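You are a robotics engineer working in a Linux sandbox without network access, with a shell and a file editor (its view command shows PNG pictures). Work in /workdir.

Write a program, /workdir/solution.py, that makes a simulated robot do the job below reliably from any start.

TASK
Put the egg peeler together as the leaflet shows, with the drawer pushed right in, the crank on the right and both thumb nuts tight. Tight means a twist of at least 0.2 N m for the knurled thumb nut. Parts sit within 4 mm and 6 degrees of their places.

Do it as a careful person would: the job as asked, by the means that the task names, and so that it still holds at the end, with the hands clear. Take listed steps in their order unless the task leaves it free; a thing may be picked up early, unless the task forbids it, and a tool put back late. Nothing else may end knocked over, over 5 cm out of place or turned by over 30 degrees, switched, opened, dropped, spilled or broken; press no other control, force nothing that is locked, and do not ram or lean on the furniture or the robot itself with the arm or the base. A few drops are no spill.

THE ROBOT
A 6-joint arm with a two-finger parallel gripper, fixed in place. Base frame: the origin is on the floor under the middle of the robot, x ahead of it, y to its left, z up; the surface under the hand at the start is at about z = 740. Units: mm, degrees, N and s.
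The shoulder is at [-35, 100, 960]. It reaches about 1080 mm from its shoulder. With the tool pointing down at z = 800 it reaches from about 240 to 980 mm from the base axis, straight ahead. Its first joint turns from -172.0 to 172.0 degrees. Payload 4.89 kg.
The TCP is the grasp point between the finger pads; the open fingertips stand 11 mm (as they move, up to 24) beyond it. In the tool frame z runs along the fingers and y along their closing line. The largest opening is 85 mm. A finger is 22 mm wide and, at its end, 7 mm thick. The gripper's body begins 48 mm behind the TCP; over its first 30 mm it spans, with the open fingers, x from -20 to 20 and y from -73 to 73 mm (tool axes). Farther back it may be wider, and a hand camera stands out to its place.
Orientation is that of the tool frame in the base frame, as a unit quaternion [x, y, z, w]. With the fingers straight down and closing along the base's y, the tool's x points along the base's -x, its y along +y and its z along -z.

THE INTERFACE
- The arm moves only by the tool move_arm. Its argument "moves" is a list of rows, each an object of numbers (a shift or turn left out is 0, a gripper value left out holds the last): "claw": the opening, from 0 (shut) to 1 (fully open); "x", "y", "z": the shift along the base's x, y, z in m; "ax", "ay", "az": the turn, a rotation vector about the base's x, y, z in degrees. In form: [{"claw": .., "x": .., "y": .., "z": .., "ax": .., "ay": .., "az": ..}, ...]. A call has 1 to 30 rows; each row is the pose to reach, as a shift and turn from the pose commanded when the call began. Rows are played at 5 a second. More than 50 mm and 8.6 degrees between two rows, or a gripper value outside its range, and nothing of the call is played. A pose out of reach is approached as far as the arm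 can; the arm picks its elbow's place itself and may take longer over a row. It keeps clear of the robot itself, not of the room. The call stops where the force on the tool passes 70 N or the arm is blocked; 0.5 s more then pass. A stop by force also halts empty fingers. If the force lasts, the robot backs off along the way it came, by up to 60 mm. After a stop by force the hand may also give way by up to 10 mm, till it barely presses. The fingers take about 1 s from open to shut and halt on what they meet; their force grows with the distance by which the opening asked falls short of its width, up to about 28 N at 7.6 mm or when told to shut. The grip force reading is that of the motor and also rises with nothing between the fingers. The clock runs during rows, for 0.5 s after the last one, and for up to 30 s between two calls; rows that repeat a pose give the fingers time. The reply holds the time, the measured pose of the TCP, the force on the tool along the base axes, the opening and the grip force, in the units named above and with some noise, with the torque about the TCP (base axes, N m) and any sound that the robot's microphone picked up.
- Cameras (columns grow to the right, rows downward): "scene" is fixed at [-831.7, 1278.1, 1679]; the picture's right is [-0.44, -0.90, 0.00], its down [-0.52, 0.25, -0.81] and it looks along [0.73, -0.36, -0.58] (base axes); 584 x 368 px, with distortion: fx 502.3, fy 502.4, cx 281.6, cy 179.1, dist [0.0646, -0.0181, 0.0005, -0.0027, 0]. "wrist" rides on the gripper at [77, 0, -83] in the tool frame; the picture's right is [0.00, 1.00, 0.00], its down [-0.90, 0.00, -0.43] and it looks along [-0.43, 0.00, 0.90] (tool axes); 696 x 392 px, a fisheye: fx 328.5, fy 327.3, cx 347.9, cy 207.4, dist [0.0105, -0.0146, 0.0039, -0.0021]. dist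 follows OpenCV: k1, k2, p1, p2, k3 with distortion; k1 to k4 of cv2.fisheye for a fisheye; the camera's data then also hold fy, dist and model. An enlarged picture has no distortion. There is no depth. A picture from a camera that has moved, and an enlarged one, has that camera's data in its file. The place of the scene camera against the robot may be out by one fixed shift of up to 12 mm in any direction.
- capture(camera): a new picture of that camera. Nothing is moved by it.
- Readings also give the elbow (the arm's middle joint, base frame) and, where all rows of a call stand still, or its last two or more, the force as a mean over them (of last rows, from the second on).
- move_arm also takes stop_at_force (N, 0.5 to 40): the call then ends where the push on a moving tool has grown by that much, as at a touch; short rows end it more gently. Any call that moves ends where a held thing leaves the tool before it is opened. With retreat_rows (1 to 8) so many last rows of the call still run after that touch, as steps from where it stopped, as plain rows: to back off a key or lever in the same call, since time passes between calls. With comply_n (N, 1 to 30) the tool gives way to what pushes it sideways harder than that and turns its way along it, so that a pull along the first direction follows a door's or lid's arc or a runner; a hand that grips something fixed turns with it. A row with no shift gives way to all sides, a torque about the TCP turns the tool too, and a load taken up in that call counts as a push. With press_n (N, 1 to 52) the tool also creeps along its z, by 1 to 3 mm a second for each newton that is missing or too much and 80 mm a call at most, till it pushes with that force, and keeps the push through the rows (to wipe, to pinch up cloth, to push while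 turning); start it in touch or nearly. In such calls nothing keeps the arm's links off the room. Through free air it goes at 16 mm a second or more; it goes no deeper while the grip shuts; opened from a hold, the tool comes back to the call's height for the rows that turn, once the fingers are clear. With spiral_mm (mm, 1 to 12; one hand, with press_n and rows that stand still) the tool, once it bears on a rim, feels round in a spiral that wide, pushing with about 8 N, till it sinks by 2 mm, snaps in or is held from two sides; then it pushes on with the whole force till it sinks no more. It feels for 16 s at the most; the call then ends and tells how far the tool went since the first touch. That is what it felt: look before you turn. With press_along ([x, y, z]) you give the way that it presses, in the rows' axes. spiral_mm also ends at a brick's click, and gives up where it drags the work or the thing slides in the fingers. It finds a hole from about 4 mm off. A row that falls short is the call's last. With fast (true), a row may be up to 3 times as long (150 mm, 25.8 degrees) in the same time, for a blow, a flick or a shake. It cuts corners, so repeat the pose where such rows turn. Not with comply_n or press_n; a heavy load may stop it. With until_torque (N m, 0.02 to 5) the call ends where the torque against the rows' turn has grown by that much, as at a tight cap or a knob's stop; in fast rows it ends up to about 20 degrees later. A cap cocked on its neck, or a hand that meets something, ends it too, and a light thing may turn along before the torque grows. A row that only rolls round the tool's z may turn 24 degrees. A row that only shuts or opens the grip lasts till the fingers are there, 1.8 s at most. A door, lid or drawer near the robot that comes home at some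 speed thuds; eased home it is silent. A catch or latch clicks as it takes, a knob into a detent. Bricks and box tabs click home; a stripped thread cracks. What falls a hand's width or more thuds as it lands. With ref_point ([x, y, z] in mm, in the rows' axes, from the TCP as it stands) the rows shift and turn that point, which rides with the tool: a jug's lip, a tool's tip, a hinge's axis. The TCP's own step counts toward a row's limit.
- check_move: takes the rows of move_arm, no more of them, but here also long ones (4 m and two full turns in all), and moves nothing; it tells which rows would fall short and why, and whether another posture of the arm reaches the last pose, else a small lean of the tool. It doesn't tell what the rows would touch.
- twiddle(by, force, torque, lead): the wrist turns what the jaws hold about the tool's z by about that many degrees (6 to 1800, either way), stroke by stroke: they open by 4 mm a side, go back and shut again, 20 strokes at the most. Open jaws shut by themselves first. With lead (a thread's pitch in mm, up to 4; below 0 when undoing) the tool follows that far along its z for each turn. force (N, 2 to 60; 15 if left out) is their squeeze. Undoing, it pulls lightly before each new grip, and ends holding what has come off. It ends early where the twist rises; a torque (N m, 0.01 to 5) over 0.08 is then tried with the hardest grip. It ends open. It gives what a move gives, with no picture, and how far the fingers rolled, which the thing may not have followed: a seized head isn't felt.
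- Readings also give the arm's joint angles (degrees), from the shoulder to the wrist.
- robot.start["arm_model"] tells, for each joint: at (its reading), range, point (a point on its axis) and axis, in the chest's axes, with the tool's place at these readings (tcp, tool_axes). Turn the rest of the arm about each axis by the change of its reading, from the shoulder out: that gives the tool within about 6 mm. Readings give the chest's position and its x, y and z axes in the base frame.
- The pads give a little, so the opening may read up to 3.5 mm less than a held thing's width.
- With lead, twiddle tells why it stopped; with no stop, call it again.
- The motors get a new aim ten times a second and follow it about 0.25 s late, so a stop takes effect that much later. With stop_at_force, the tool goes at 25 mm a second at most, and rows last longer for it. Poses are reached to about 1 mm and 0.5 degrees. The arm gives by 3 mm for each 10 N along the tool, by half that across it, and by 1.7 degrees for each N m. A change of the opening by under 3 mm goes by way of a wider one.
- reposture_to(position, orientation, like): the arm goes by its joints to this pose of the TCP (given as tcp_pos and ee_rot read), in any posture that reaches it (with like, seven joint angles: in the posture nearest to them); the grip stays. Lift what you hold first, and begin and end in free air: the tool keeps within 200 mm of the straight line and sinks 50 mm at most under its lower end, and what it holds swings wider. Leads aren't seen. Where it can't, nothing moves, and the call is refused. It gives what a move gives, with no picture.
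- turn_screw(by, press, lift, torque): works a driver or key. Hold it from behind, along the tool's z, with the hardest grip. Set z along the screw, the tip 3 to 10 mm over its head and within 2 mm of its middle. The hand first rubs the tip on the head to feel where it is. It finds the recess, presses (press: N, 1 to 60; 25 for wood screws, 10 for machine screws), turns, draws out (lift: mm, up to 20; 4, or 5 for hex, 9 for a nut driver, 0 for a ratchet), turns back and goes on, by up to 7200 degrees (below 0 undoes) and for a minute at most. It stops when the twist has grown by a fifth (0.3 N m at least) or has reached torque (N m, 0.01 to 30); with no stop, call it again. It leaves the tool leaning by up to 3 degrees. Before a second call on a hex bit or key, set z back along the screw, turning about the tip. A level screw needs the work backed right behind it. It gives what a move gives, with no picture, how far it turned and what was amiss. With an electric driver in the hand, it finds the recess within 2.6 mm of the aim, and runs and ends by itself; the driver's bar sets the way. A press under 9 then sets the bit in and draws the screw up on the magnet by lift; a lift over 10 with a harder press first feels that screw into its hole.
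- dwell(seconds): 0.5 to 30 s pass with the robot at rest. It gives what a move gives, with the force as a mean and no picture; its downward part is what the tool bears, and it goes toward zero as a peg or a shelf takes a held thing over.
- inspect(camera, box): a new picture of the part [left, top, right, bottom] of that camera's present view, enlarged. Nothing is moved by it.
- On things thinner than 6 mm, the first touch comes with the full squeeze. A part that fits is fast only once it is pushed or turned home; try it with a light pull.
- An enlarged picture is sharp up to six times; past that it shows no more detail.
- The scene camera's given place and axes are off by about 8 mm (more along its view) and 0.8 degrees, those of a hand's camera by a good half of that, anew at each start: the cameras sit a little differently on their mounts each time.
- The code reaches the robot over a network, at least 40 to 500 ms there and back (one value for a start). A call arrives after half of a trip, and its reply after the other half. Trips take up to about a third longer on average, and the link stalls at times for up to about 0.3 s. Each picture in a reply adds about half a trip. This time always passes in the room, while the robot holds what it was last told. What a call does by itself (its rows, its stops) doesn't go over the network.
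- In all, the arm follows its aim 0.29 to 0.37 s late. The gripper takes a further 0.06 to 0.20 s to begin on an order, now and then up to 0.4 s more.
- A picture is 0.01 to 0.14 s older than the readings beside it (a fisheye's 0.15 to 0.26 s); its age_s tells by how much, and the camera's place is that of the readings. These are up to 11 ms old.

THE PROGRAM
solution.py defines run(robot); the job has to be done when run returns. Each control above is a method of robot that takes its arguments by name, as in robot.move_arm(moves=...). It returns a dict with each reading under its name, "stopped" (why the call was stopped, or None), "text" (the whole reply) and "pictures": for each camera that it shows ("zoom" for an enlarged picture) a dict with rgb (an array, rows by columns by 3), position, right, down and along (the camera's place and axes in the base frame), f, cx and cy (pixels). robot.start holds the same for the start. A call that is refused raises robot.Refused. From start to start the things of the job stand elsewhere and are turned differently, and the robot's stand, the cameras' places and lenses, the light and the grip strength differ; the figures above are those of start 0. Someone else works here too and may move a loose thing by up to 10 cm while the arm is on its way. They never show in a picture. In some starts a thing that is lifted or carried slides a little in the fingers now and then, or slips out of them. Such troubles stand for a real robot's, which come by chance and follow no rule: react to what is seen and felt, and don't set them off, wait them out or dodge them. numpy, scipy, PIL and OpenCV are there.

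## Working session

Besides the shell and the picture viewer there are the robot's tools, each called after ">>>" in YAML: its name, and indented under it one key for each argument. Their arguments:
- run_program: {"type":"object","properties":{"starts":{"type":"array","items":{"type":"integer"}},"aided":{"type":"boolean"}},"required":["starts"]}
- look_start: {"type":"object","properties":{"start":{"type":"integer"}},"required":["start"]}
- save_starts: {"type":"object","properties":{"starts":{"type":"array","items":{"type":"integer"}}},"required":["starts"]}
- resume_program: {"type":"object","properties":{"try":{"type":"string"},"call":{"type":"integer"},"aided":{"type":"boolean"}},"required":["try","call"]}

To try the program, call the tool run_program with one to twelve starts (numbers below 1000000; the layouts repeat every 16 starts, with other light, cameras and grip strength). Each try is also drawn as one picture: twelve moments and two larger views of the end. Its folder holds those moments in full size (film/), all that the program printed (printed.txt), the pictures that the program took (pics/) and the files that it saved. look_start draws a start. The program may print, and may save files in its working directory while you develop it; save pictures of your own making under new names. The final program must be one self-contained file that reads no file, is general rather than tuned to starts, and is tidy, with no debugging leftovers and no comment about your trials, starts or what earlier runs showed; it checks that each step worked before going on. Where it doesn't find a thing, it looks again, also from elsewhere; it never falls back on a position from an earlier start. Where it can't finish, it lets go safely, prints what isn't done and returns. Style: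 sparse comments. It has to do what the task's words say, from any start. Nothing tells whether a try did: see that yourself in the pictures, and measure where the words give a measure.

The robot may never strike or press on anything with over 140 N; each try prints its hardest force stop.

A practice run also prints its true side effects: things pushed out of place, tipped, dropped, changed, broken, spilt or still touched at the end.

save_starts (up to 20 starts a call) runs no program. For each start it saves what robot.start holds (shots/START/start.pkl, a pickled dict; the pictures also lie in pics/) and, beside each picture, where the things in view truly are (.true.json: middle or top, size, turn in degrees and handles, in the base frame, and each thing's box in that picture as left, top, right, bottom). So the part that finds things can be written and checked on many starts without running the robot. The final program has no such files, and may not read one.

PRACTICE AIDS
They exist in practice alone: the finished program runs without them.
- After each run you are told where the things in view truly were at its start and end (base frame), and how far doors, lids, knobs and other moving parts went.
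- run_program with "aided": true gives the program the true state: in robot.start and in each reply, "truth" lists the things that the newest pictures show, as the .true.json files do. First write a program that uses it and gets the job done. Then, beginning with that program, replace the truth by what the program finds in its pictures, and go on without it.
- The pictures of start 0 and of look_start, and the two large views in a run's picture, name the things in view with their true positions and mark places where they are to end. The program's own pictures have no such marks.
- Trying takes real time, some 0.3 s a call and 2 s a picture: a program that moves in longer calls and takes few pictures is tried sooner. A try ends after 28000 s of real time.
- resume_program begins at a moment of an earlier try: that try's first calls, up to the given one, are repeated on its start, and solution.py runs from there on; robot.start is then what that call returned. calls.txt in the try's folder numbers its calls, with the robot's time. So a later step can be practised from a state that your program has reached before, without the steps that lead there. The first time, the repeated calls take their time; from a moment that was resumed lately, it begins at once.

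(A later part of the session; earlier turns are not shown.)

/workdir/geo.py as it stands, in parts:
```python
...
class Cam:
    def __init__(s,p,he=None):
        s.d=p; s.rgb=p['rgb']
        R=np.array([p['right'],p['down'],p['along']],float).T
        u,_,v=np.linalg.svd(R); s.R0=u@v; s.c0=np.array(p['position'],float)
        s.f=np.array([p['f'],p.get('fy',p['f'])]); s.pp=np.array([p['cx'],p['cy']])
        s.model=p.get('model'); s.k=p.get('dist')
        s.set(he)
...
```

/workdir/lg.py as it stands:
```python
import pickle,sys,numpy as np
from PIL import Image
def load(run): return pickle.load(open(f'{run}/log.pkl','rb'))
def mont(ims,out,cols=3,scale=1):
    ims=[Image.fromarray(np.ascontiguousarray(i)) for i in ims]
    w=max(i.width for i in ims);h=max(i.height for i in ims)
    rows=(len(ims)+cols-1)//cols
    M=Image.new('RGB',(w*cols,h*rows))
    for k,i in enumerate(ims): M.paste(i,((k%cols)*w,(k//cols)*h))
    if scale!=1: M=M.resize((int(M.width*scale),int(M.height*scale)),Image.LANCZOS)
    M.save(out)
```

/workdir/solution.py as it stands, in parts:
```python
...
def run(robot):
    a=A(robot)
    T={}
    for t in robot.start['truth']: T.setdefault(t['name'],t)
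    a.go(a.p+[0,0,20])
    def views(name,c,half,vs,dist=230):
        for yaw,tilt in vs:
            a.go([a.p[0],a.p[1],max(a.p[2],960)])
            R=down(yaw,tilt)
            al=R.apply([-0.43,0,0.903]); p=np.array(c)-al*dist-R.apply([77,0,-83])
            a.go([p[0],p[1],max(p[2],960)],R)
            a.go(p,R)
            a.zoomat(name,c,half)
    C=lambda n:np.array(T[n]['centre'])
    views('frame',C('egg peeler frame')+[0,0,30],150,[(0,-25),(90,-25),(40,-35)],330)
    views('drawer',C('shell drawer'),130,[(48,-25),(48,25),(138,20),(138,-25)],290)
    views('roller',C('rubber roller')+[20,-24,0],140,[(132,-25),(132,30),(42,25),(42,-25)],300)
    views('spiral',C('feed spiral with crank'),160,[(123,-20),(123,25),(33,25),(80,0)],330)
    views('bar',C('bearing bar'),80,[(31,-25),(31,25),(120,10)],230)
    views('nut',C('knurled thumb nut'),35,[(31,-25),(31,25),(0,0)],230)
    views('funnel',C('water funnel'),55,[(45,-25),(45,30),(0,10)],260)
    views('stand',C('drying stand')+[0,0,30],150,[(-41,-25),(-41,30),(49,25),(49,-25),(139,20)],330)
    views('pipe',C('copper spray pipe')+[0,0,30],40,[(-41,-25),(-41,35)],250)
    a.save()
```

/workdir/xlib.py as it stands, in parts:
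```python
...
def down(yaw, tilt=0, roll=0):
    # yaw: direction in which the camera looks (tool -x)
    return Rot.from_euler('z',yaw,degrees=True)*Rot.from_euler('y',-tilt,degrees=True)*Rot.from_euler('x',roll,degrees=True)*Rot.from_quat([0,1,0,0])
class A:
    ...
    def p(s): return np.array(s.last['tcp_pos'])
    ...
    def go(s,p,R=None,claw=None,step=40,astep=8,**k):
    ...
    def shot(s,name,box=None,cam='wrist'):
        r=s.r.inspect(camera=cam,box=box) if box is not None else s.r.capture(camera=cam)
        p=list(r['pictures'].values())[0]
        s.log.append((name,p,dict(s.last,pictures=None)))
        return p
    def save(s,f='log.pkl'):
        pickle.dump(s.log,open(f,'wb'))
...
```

View /workdir/v/a.png

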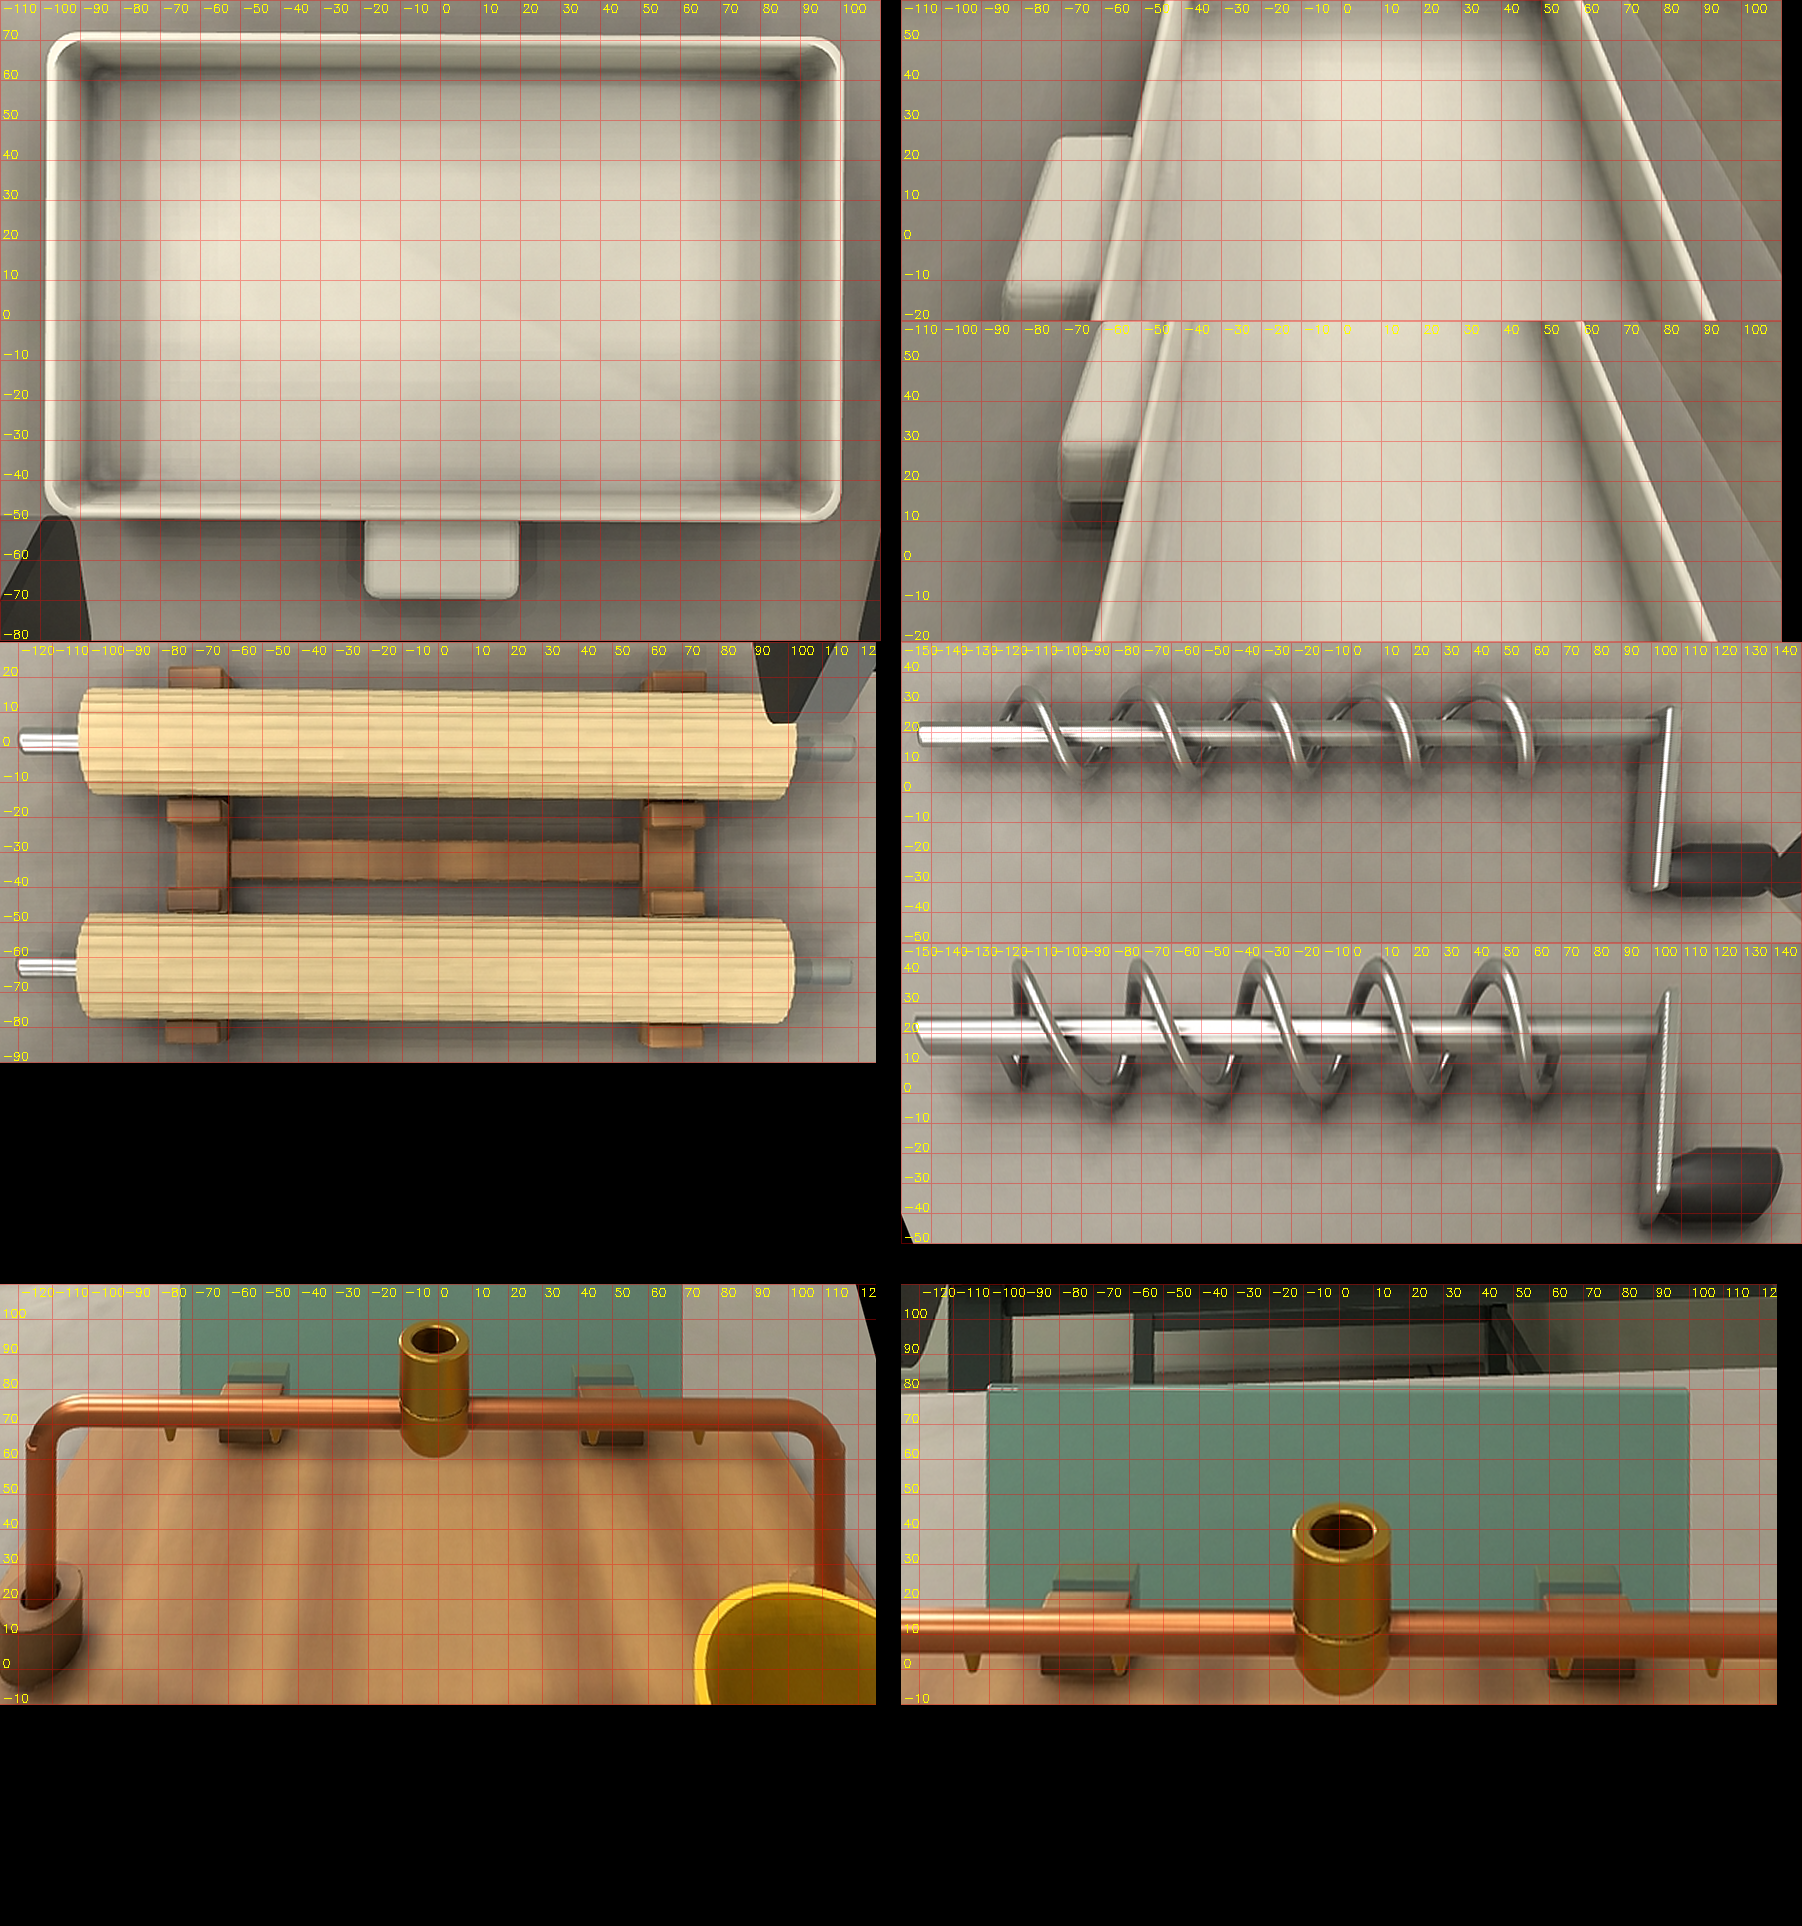

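```bash
cd /workdir; cat > lay.py <<'E'
from lg import *; from geo import *
import json
ims=[]
for s in range(16):
    d=pickle.load(open(f'shots/{s}/start.pkl','rb')); p=d['pictures']['scene']
    T=json.load(open(f'shots/{s}/pics/000_scene.true.json'))['things']
    a=np.radians(0 if s in(4,8) else 45); ex=np.array([np.sin(a),-np.cos(a),0]);ey=np.array([np.cos(a),np.sin(a),0])
    sc=.38
    xs=np.arange(-1000,600,1/sc);ys=np.arange(1200,250,-1/sc)
    X=xs[None,:,None]*ex+ys[:,None,None]*ey+[0,0,740]
    R=np.array([p['right'],p['down'],p['along']]);v=(X-p['position'])@R.T
    K=np.array([[p['f'],0,p['cx']],[0,p['fy'],p['cy']],[0,0,1]])
    uv=cv2.projectPoints(v.reshape(-1,3),np.zeros(3),np.zeros(3),K,p['dist'])[0].reshape(v.shape[:2]+(2,)).astype(np.float32)
    im=cv2.remap(p['rgb'],uv[...,0],uv[...,1],1)
    im=np.clip(im*1.2,0,255).astype(np.uint8)
    px=lambda q:(int((np.dot(q[:2],ex[:2])+1000)*sc),int((1200-np.dot(q[:2],ey[:2]))*sc))
    def rect(c,yaw,x0,x1,y0,y1,col):
        r=Rot.from_euler('z',yaw,degrees=True)
        cv2.polylines(im,[np.array([px(r.apply([x,y,0])+c) for x,y in[(x0,y0),(x1,y0),(x1,y1),(x0,y1)]])],True,col,1)
    for t in T:
        z=t['size']; w=z[2] if 'spiral' in t['name'] else z[1]
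        rect(t['centre'],t['yaw'],-z[0]/2,z[0]/2,-w/2,w/2,(255,255,0))
        if 'frame' in t['name']: rect(t['centre'],t['yaw'],-100,100,-215,-65,(255,0,0))
    cv2.circle(im,px(np.array([60,0])),int(930*sc),(0,255,0),1)
    cv2.putText(im,str(s),(5,25),0,.8,(255,255,255),2)
    ims.append(im)
mont(ims[:8]+[],'v/a.png',3);mont(ims[8:],'v/b.png',3)
E
python3 lay.py
```

```text
(no output)
```

View /workdir/v/a.png

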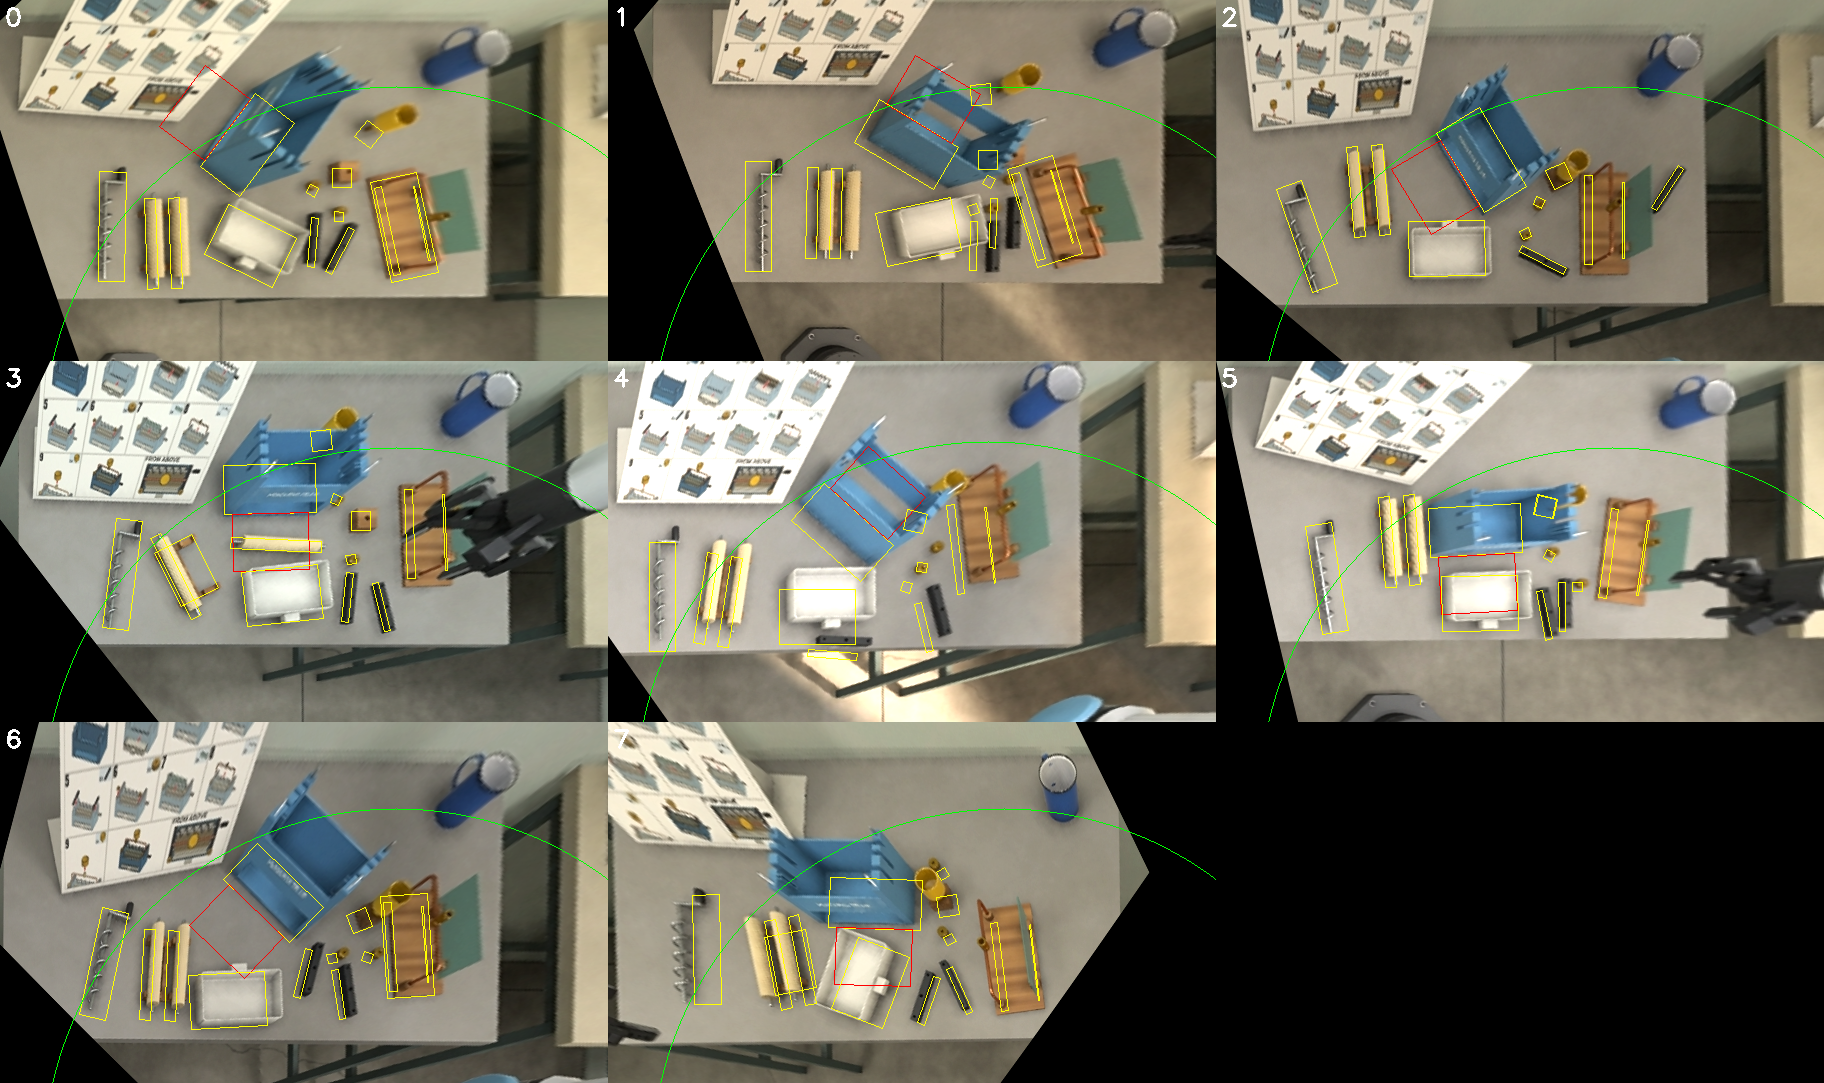

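View /workdir/v/b.png

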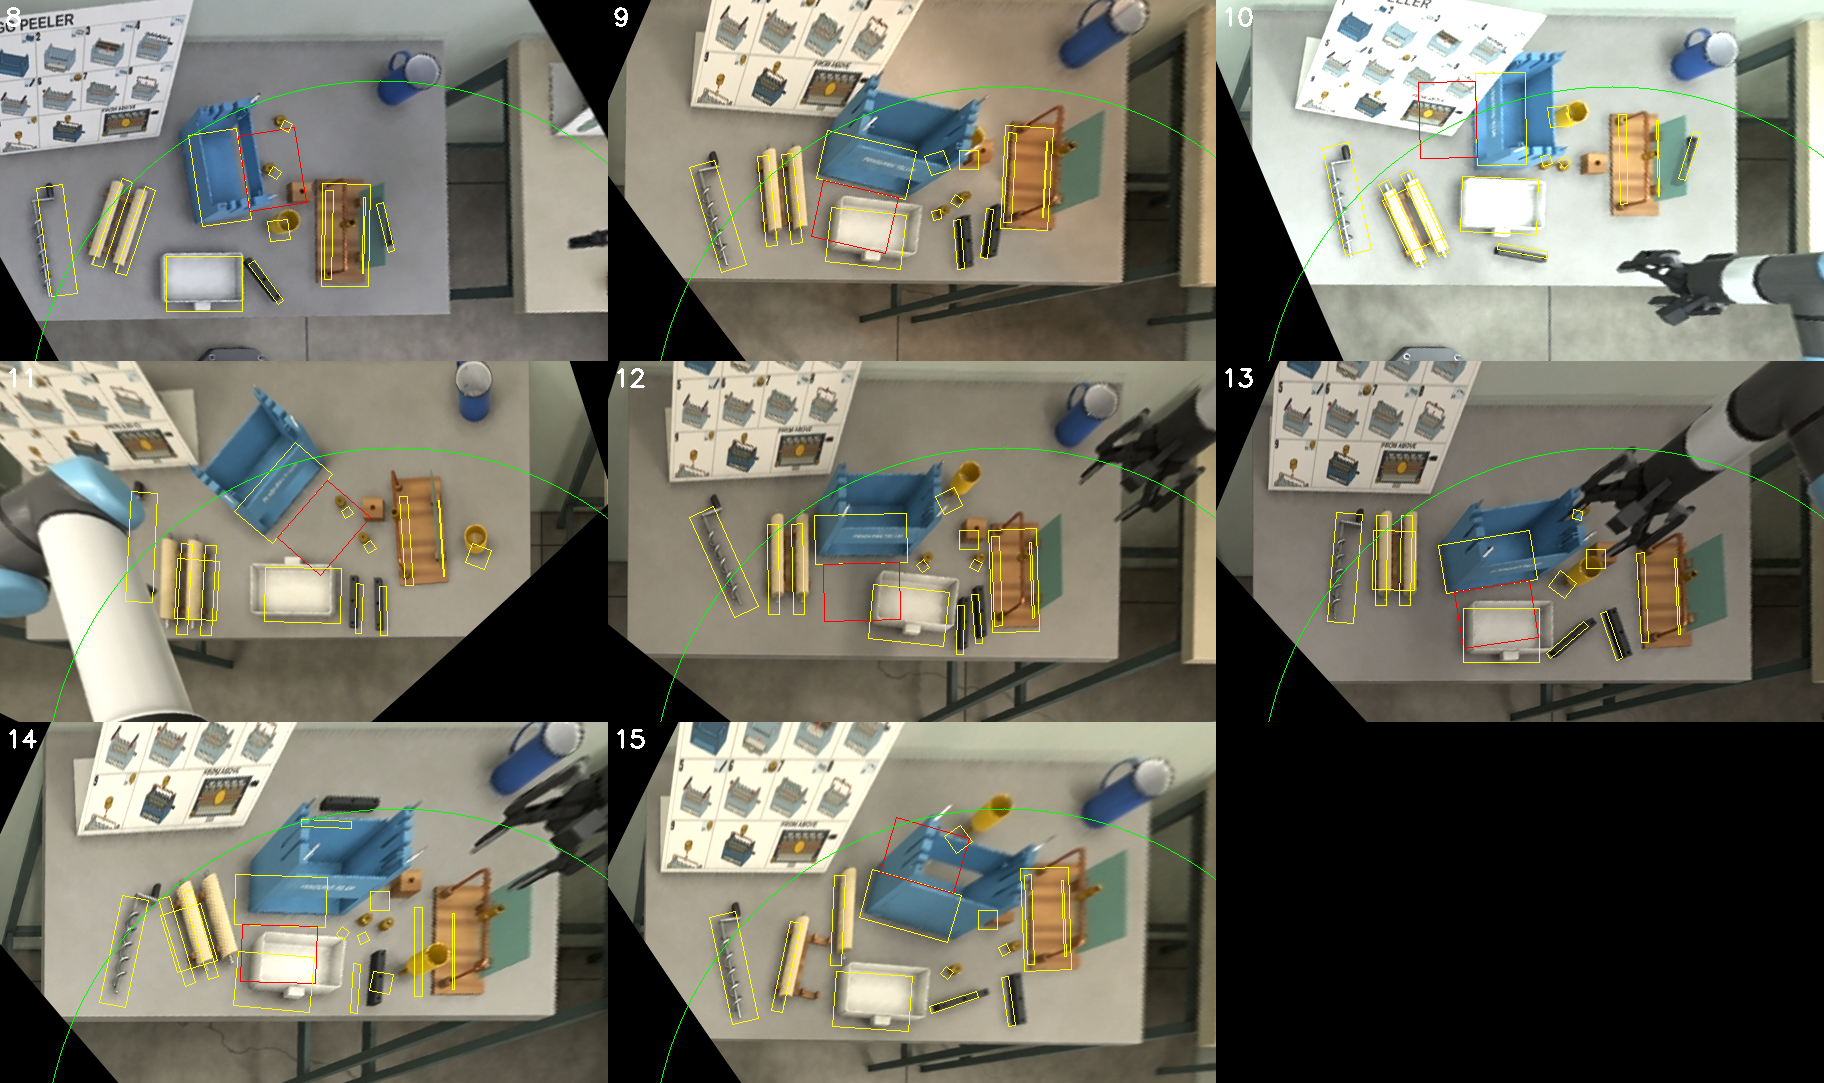

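```bash
cd /workdir; cat xlib.py > solution.py; cat >> solution.py <<'E'
def run(robot):
    a=A(robot)
    T={}
    for t in robot.start['truth']: T.setdefault(t['name'],t)
    sc=robot.start['pictures']['scene']
    def scz(name,X,half):
        v=np.array([sc['right'],sc['down'],sc['along']])@(np.array(X)-sc['position'])
        u=v[:2]/v[2]*sc['f']+[sc['cx'],sc['cy']]; h=half/v[2]*sc['f']
        a.shot(name,[int(u[0]-h*1.55),int(u[1]-h),int(u[0]+h*1.55),int(u[1]+h)],'scene')
    P=np.array([170,690,0.])
    a.go([170,690,1000],down(0))
    for yaw,claw in ((0,1),(0,.3),(90,.3)):
        a.go(P+[0,0,860],down(yaw),claw=claw); robot.dwell(seconds=1)
        scz('grip',a.p+[0,0,70],130)
    for claw in (1,.8,.6,.4,.2,0):
        a.go(P+[0,0,772],down(90),claw=claw); a.last=robot.dwell(seconds=1)
        a.shot('fingers')
        r=a.go(P+[0,0,745],stop_at_force=4,step=3)
        print(claw,r['tcp_pos'],r['finger_gap'],r['finger_force'],r['ft_force'],r['stopped'])
        r=robot.dwell(seconds=1);a.last=r; print(r['text'][:200].replace('\n',' '))
    a.go(P+[0,0,860])
    for tgt in ([170,690,860],[175,680,850],[200,650,900]):
      for i in range(4):
        r=a.go(tgt,down(90)); print(tgt,r['t'],r['tcp_pos'],r['ee_rot'])
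    for i in range(4):
        r=robot.move_arm(moves=[dict(x=.0002)]); print(r['tcp_pos'],r['t'])
    for i in range(4):
        r=robot.move_arm(moves=[dict(x=-.0002)]); print(r['tcp_pos'],r['t'])
    a.last=r
    F=np.array(T['egg peeler frame']['centre']); fy=T['egg peeler frame']['yaw']
    Rf=Rot.from_euler('z',fy,degrees=True)
    def fp(x,y,z): return Rf.apply([x,y,0])+[F[0],F[1],740+z]
    a.go([a.p[0],a.p[1],980],claw=.3)
    a.go(fp(0,63,240),down(fy+180))
    r=a.go(fp(0,63,85),stop_at_force=8)
    a.go(a.p,claw=0); r=robot.dwell(seconds=2); print(r['text']); a.last=r
    scz('fr',fp(0,0,100),150)
    for dz in (3,5,10,20):
        a.go(a.p+[0,0,dz]); r=robot.dwell(seconds=1); a.last=r; print(r['text'][:250].replace('\n',' '))
        scz('fr',fp(0,0,100),150)
    a.go(fp(0,63,85),stop_at_force=15,step=5)
    a.go(a.p,claw=.3);a.go(a.p+[0,0,150])
    a.shot('end')
    a.save()
E
```

```text
(no output)
```

>>> run_program:
  starts: [6]
  aided: true

```text
start 6: the program ran to its end; ended at 109 s after 83 calls; force stops 0; side effects: none; picture: runs/006_start6/film.png
truly, at the start (base frame, mm): egg peeler frame middle [332.0, 728.0, 817.0], turned -89.0 degrees; shell drawer middle [48.0, 613.0, 757.0], turned 138.0 degrees; rubber roller middle [-54.0, 811.0, 761.0], turned 42.0 degrees; rubber roller middle [-11.0, 763.0, 761.0], turned 42.0 degrees; feed spiral with crank middle [-115.0, 912.0, 752.0], turned 33.0 degrees; bearing bar middle [237.0, 523.0, 748.0], turned -59.0 degrees; bearing bar middle [265.0, 419.0, 748.0], turned -36.0 degrees; copper spray pipe middle [449.0, 410.0, 790.0], turned 49.0 degrees; water funnel middle [440.0, 517.0, 778.0], turned -24.0 degrees; splash guard middle [518.0, 350.0, 783.0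], turned 49.0 degrees; knurled thumb nut middle [320.0, 498.0, 747.0], turned -38.0 degrees; knurled thumb nut middle [386.0, 434.0, 747.0], turned -64.0 degrees; drying stand middle [483.0, 380.0, 752.0], turned -41.0 degrees
truly, at the end (base frame, mm): egg peeler frame middle [360.0, 731.0, 817.0], turned -89.0 degrees; shell drawer middle [48.0, 613.0, 757.0], turned 138.0 degrees; rubber roller middle [-54.0, 811.0, 761.0], turned 42.0 degrees; rubber roller middle [-11.0, 763.0, 761.0], turned 42.0 degrees; feed spiral with crank middle [-115.0, 912.0, 752.0], turned 33.0 degrees; bearing bar middle [237.0, 523.0, 748.0], turned -59.0 degrees; bearing bar middle [265.0, 419.0, 748.0], turned -36.0 degrees; copper spray pipe middle [449.0, 410.0, 790.0], turned 49.0 degrees; water funnel middle [440.0, 517.0, 778.0], turned -24.0 degrees; splash guard middle [518.0, 350.0, 783.0], turned 49.0 degrees; knurled thumb nut middle [320.0, 498.0, 747.0], turned -38.0 degrees; knurled thumb nut middle [386.0, 434.0, 747.0], turned -64.0 degrees; funnel block middle [440.0, 517.0, 750.0], turned -24.0 degrees; drying stand middle [483.0, 380.0, 752.0], turned -41.0 degrees
 -0.001]
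[200, 650, 900] 66.6 [199.6, 650.8, 900.8] [0.708, -0.706, 0.002, -0.002]
[200, 650, 900] 67.9 [200.9, 649.6, 900.0] [-0.705, 0.709, 0.001, -0.001]
[200, 650, 900] 69.1 [199.8, 649.8, 899.7] [0.709, -0.705, 0.002, -0.002]
[200, 650, 900] 70.4 [199.8, 650.7, 899.7] [-0.705, 0.709, 0.001, -0.001]
[199.7, 650.7, 899.7] 71.2
[199.7, 650.7, 899.7] 72.1
[199.7, 650.7, 899.7] 72.9
[199.7, 650.7, 899.7] 73.8
[199.8, 650.7, 900.8] 74.6
[199.8, 650.7, 900.8] 75.5
[199.8, 650.7, 900.8] 76.3
[199.8, 650.7, 900.8] 77.2
t: 92.5
tcp_pos: [395.2, 728.8, 825.8]
ee_rot: [0.714, -0.7, -0.001, 0.001]
ft_force: [1.4, 0.9, 0.8]
mean force: [1.08, 0.09, 0.33]
ft_torque: [-0.21, -0.04, -0.13]
finger_gap: 4.1
finger_force: 28.2
joint angles: [55.7, 51.4, 0.0, 62.3, 113.7, 89.9, -35.4]
elbow: [243.5, 278.3, 1225.3]
chest position: [-0.0, -0.1, 959.9]
chest axes: [[1.0, 0.0, 0.0], [0.0, 1.0, 0.0], [0.0, 0.0, 1.0]]
t: 95.3 tcp_pos: [395.2, 728.9, 825.8] ee_rot: [0.714, -0.7, -0.001, 0.001] ft_force: [-0.1, -1.4, -6.1] mean force: [0.05, -0.51, -4.98] ft_torque: [0.16, -0.01, -0.07] finger_gap: 4.1 finger_force: 28.4 joint angles: [55.7, 51.3, 0.0, 62.3, 113.7, 
t: 98.2 tcp_pos: [394.4, 729.0, 827.7] ee_rot: [0.714, -0.7, 0.001, -0.001] ft_force: [-3.0, -0.5, -12.9] mean force: [-2.83, -0.01, -14.32] ft_torque: [-0.25, -0.07, -0.07] finger_gap: 4.1 finger_force: 28.0 joint angles: [55.8, 51.1, 0.0, 62.5, 113
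t: 101.1 tcp_pos: [395.3, 729.5, 837.2] ee_rot: [0.715, -0.699, 0.009, -0.009] ft_force: [-0.4, -0.8, -20.2] mean force: [-0.05, -0.5, -19.93] ft_torque: [0.2, -0.95, 0.05] finger_gap: 5.8 finger_force: 29.9 joint angles: [56.1, 50.4, 0.0, 62.7, 114.
t: 104.0 tcp_pos: [395.5, 729.5, 864.0] ee_rot: [0.714, -0.7, 0.006, -0.006] ft_force: [2.5, -1.1, -17.8] mean force: [2.03, -1.13, -18.24] ft_torque: [-0.01, -0.98, 0.0] finger_gap: 12.2 finger_force: 31.2 joint angles: [56.0, 49.0, 0.0, 60.8, 110.4
STOP t: 105.3
tcp_pos: [397.2, 730.7, 861.4]
ee_rot: [0.714, -0.7, 0.013, -0.015]
ft_force: [-1.1, 0.9, -21.6]
ft_torque: [0.09, -0.91, 0.01]
finger_gap: 10.0
finger_force: 30.6
joint angles: [56.2, 49.1, 0.0, 61.4, 111.8, 91.8, -35.0]
elbow: [232.8, 272.8, 1237.9]
joints allow a turn about the tool's z of: [210.0, -140.0]
chest position: [0.2, 0.4, 959.9]
chest axes: [[1.0, 0.0, -0.0002], [0.0, 1.0, -0.0005], [0.0002, 0.0005, 1.0]]
stopped in row 4: the force on the tool changed by as much as was asked; the commanded pose now lies on the row's line, as far along as the tool got
```

```bash
cd /workdir; cat runs/006*/printed.txt | grep -v -E "^(chest|elbow|joint)" | cut -c1-260 | tail -n +1 | head -120;  python3 -c "
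from lg import *
L=load('runs/006_start6')
mont([L[i][1]['rgb'] for i in (0,1,2,3,6,8,9,11,13)],'v/a.png',3,.9)
"
```

```text
STOP t: 21.4
tcp_pos: [170.3, 689.4, 751.1]
ee_rot: [-0.705, 0.71, 0.0, -0.001]
ft_force: [0.1, -0.6, 1.5]
ft_torque: [0.05, -0.02, 0.0]
finger_gap: 85.3
finger_force: 0.8
stopped in row 10: the force on the tool changed by as much as was asked; the commanded pose now lies on the row's line, as far along as the tool got
1 [170.3, 689.4, 751.1] 85.3 0.8 [0.1, -0.6, 1.5] stopped in row 10: the force on the tool changed by as much as was asked; the commanded pose now lies on the row's line, as far along as the tool got
t: 22.9 tcp_pos: [170.3, 689.5, 751.1] ee_rot: [-0.705, 0.71, 0.001, -0.001] ft_force: [-0.5, 0.1, 0.3] mean force: [-0.33, -0.18, 0.55] ft_torque: [0.01, -0.02, -0.02] finger_gap: 85.3 finger_force: 
STOP t: 27.8
tcp_pos: [170.8, 690.4, 757.2]
ee_rot: [0.709, -0.705, 0.002, -0.002]
ft_force: [0.4, -1.7, 1.3]
ft_torque: [0.03, 0.04, 0.06]
finger_gap: 68.2
finger_force: 0.0
stopped in row 7: the force on the tool changed by as much as was asked; the commanded pose now lies on the row's line, as far along as the tool got
0.8 [170.8, 690.4, 757.2] 68.2 0.0 [0.4, -1.7, 1.3] stopped in row 7: the force on the tool changed by as much as was asked; the commanded pose now lies on the row's line, as far along as the tool got
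t: 29.3 tcp_pos: [170.6, 690.4, 757.2] ee_rot: [0.709, -0.705, 0.002, -0.002] ft_force: [0.6, -0.7, 0.8] mean force: [0.35, -0.06, 0.65] ft_torque: [-0.02, -0.02, 0.01] finger_gap: 68.2 finger_force: 
STOP t: 34.0
tcp_pos: [170.8, 690.0, 760.8]
ee_rot: [-0.706, 0.708, 0.001, -0.001]
ft_force: [0.3, -0.7, 0.9]
ft_torque: [-0.02, -0.02, 0.02]
finger_gap: 51.2
finger_force: 0.0
stopped in row 6: the force on the tool changed by as much as was asked; the commanded pose now lies on the row's line, as far along as the tool got
0.6 [170.8, 690.0, 760.8] 51.2 0.0 [0.3, -0.7, 0.9] stopped in row 6: the force on the tool changed by as much as was asked; the commanded pose now lies on the row's line, as far along as the tool got
t: 35.5 tcp_pos: [169.5, 690.2, 760.9] ee_rot: [-0.706, 0.708, 0.001, -0.001] ft_force: [0.1, -0.5, -0.4] mean force: [-0.17, 0.24, 0.23] ft_torque: [-0.01, 0.03, 0.01] finger_gap: 51.2 finger_force: 
STOP t: 40.0
tcp_pos: [170.7, 690.3, 763.3]
ee_rot: [-0.706, 0.708, 0.001, -0.001]
ft_force: [-0.4, 0.6, -0.2]
ft_torque: [0.01, -0.01, 0.04]
finger_gap: 34.1
finger_force: 0.2
stopped in row 5: the force on the tool changed by as much as was asked; the commanded pose now lies on the row's line, as far along as the tool got
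0.4 [170.7, 690.3, 763.3] 34.1 0.2 [-0.4, 0.6, -0.2] stopped in row 5: the force on the tool changed by as much as was asked; the commanded pose now lies on the row's line, as far along as the tool got
t: 41.5 tcp_pos: [170.7, 690.3, 763.3] ee_rot: [-0.706, 0.708, 0.001, -0.001] ft_force: [-0.4, -0.4, 0.8] mean force: [-0.17, 0.04, 0.43] ft_torque: [0.01, 0.03, 0.0] finger_gap: 34.1 finger_force: 0.
STOP t: 46.0
tcp_pos: [169.7, 690.3, 764.4]
ee_rot: [0.708, -0.706, 0.002, -0.001]
ft_force: [-0.4, -0.1, 1.0]
ft_torque: [0.0, 0.02, 0.0]
finger_gap: 17.3
finger_force: 0.1
stopped in row 5: the force on the tool changed by as much as was asked; the commanded pose now lies on the row's line, as far along as the tool got
0.2 [169.7, 690.3, 764.4] 17.3 0.1 [-0.4, -0.1, 1.0] stopped in row 5: the force on the tool changed by as much as was asked; the commanded pose now lies on the row's line, as far along as the tool got
t: 47.5 tcp_pos: [169.6, 690.2, 764.4] ee_rot: [0.708, -0.706, 0.002, -0.001] ft_force: [0.3, 1.0, -0.2] mean force: [0.23, -0.02, 0.16] ft_torque: [0.01, -0.03, -0.02] finger_gap: 17.3 finger_force: 
STOP t: 51.9
tcp_pos: [169.7, 690.1, 763.8]
ee_rot: [0.708, -0.706, -0.001, 0.001]
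ft_force: [-0.1, 0.5, -0.3]
ft_torque: [-0.02, 0.04, -0.05]
finger_gap: 0.0
finger_force: 24.3
stopped in row 5: the force on the tool changed by as much as was asked; the commanded pose now lies on the row's line, as far along as the tool got
0 [169.7, 690.1, 763.8] 0.0 24.3 [-0.1, 0.5, -0.3] stopped in row 5: the force on the tool changed by as much as was asked; the commanded pose now lies on the row's line, as far along as the tool got
t: 53.5 tcp_pos: [170.7, 689.9, 763.9] ee_rot: [0.708, -0.706, -0.001, 0.001] ft_force: [-0.2, -0.5, -0.4] mean force: [0.04, -0.1, 0.11] ft_torque: [0.0, -0.03, -0.01] finger_gap: 0.0 finger_force: 2
[170, 690, 860] 56.4 [170.3, 690.4, 860.0] [-0.705, 0.709, -0.003, 0.002]
[170, 690, 860] 57.6 [169.3, 690.2, 860.0] [0.708, -0.706, -0.001, 0.001]
[170, 690, 860] 58.9 [170.6, 689.6, 860.0] [0.708, -0.706, -0.001, 0.001]
[170, 690, 860] 60.1 [170.4, 690.4, 859.8] [0.708, -0.706, -0.001, 0.001]
[175, 680, 850] 61.4 [173.9, 680.1, 850.9] [-0.705, 0.709, -0.002, 0.003]
[175, 680, 850] 62.7 [174.8, 680.1, 849.5] [0.708, -0.706, -0.001, 0.001]
[175, 680, 850] 63.9 [175.9, 679.0, 849.6] [0.708, -0.706, -0.001, 0.001]
[175, 680, 850] 65.2 [174.7, 680.4, 849.5] [-0.705, 0.709, 0.001, -0.001]
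[200, 650, 900] 66.6 [199.6, 650.8, 900.8] [0.708, -0.706, 0.002, -0.002]
[200, 650, 900] 67.9 [200.9, 649.6, 900.0] [-0.705, 0.709, 0.001, -0.001]
[200, 650, 900] 69.1 [199.8, 649.8, 899.7] [0.709, -0.705, 0.002, -0.002]
[200, 650, 900] 70.4 [199.8, 650.7, 899.7] [-0.705, 0.709, 0.001, -0.001]
[199.7, 650.7, 899.7] 71.2
[199.7, 650.7, 899.7] 72.1
[199.7, 650.7, 899.7] 72.9
[199.7, 650.7, 899.7] 73.8
[199.8, 650.7, 900.8] 74.6
[199.8, 650.7, 900.8] 75.5
[199.8, 650.7, 900.8] 76.3
[199.8, 650.7, 900.8] 77.2
t: 92.5
tcp_pos: [395.2, 728.8, 825.8]
ee_rot: [0.714, -0.7, -0.001, 0.001]
ft_force: [1.4, 0.9, 0.8]
mean force: [1.08, 0.09, 0.33]
ft_torque: [-0.21, -0.04, -0.13]
finger_gap: 4.1
finger_force: 28.2
t: 95.3 tcp_pos: [395.2, 728.9, 825.8] ee_rot: [0.714, -0.7, -0.001, 0.001] ft_force: [-0.1, -1.4, -6.1] mean force: [0.05, -0.51, -4.98] ft_torque: [0.16, -0.01, -0.07] finger_gap: 4.1 finger_force: 28.4 joint angles: [55.7, 51.3, 0.0, 62.3, 113.7, 
t: 98.2 tcp_pos: [394.4, 729.0, 827.7] ee_rot: [0.714, -0.7, 0.001, -0.001] ft_force: [-3.0, -0.5, -12.9] mean force: [-2.83, -0.01, -14.32] ft_torque: [-0.25, -0.07, -0.07] finger_gap: 4.1 finger_force: 28.0 joint angles: [55.8, 51.1, 0.0, 62.5, 113
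t: 101.1 tcp_pos: [395.3, 729.5, 837.2] ee_rot: [0.715, -0.699, 0.009, -0.009] ft_force: [-0.4, -0.8, -20.2] mean force: [-0.05, -0.5, -19.93] ft_torque: [0.2, -0.95, 0.05] finger_gap: 5.8 finger_force: 29.9 joint angles: [56.1, 50.4, 0.0, 62.7, 114.
t: 104.0 tcp_pos: [395.5, 729.5, 864.0] ee_rot: [0.714, -0.7, 0.006, -0.006] ft_force: [2.5, -1.1, -17.8] mean force: [2.03, -1.13, -18.24] ft_torque: [-0.01, -0.98, 0.0] finger_gap: 12.2 finger_force: 31.2 joint angles: [56.0, 49.0, 0.0, 60.8, 110.4
STOP t: 105.3
tcp_pos: [397.2, 730.7, 861.4]
ee_rot: [0.714, -0.7, 0.013, -0.015]
ft_force: [-1.1, 0.9, -21.6]
ft_torque: [0.09, -0.91, 0.01]
finger_gap: 10.0
finger_force: 30.6
stopped in row 4: the force on the tool changed by as much as was asked; the commanded pose now lies on the row's line, as far along as the tool got
```

View /workdir/v/a.png

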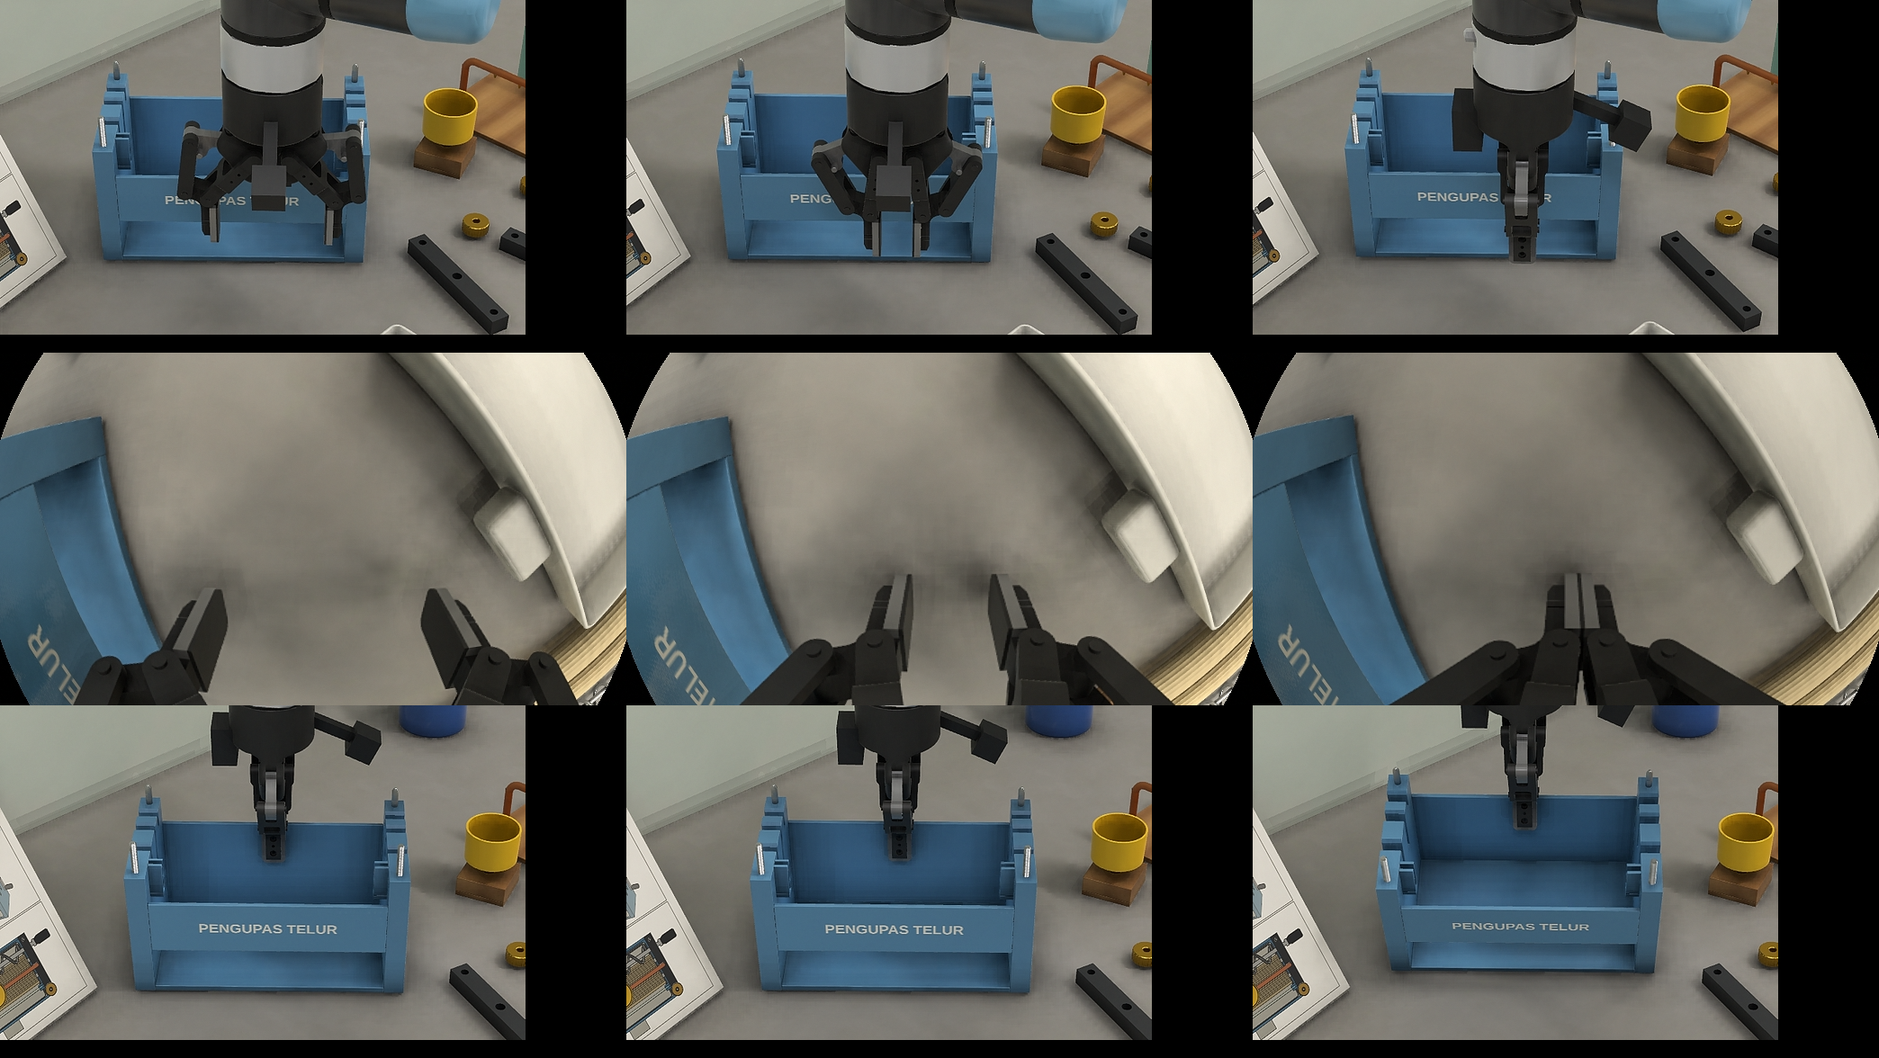

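```bash
cd /workdir; cat xlib.py > solution.py; cat >> solution.py <<'E'
def run(robot):
    a=A(robot)
    def truth():
        r=robot.capture(camera='scene')
        t=[t for t in r['truth'] if 'frame' in t['name']][0]
        return np.array(t['centre']),t['yaw'],t['tilt']
    def rep(tag):
        r=a.last
        print(tag,r['tcp_pos'],np.round((a.R*down(0).inv()).as_euler('xyz',degrees=True),1),r.get('mean force'),r['ft_torque'],r['finger_gap'],r['finger_force'],truth())
    for grip in ('back','side'):
        F,fy,_=truth()
        Rf=Rot.from_euler('z',fy,degrees=True)
        def fp(x,y,z): return Rf.apply([x,y,0])+[F[0],F[1],740+z]
        g,yaw=((0,63,87),fy+180) if grip=='back' else ((112,0,116),fy+90)
        a.go([a.p[0],a.p[1],1000],claw=.45)
        a.go(fp(g[0],g[1],240),down(yaw))
        a.go(fp(*g),stop_at_force=8)
        a.go(a.p,claw=0); a.last=robot.dwell(seconds=1.5); rep('grip '+grip)
        for name,sh,ang in (('-y',(0,-25,0),0),('-x',(-25,0,0),0),('rot',(0,0,0),20),('rot',(0,0,0),20),('rot-',(0,0,0),-20),('rot-',(0,0,0),-20),('+x',(25,0,0),0),('+y',(0,25,0),0)):
            F2=truth()[0]
            s=Rf.apply(sh); ref=F2-a.p; ref[2]=0
            rows=[dict(x=s[0]*f/1e3,y=s[1]*f/1e3,az=ang*f) for f in np.arange(1,11)/10]
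            rows=[{k:float(v) for k,v in r.items()} for r in rows]
            a.last=robot.move_arm(moves=rows+rows[-1:]*2,ref_point=[float(v) for v in ref]); rep(name)
        a.go(a.p,claw=.45);a.last=robot.dwell(seconds=1);a.go(a.p+[0,0,130]); rep('off')
    a.go([200,600,950],down(45))
    r=a.last
    for ax in 'xyz':
      out=[]
      for i in range(12):
        r=robot.move_arm(moves=[{ax:.0003}]); out.append(r['tcp_pos'])
      print(ax,out)
    for i in range(4):
        r=robot.move_arm(moves=[dict(x=.005),dict(x=0),dict(x=0)]); print(r['tcp_pos'],r['ee_rot'],r['joint angles'])
    for i in range(8):
        r=robot.move_arm(moves=[dict(az=.1)]); print(r['tcp_pos'],r['ee_rot'],r['joint angles'])
E
```

```text
(no output)
```

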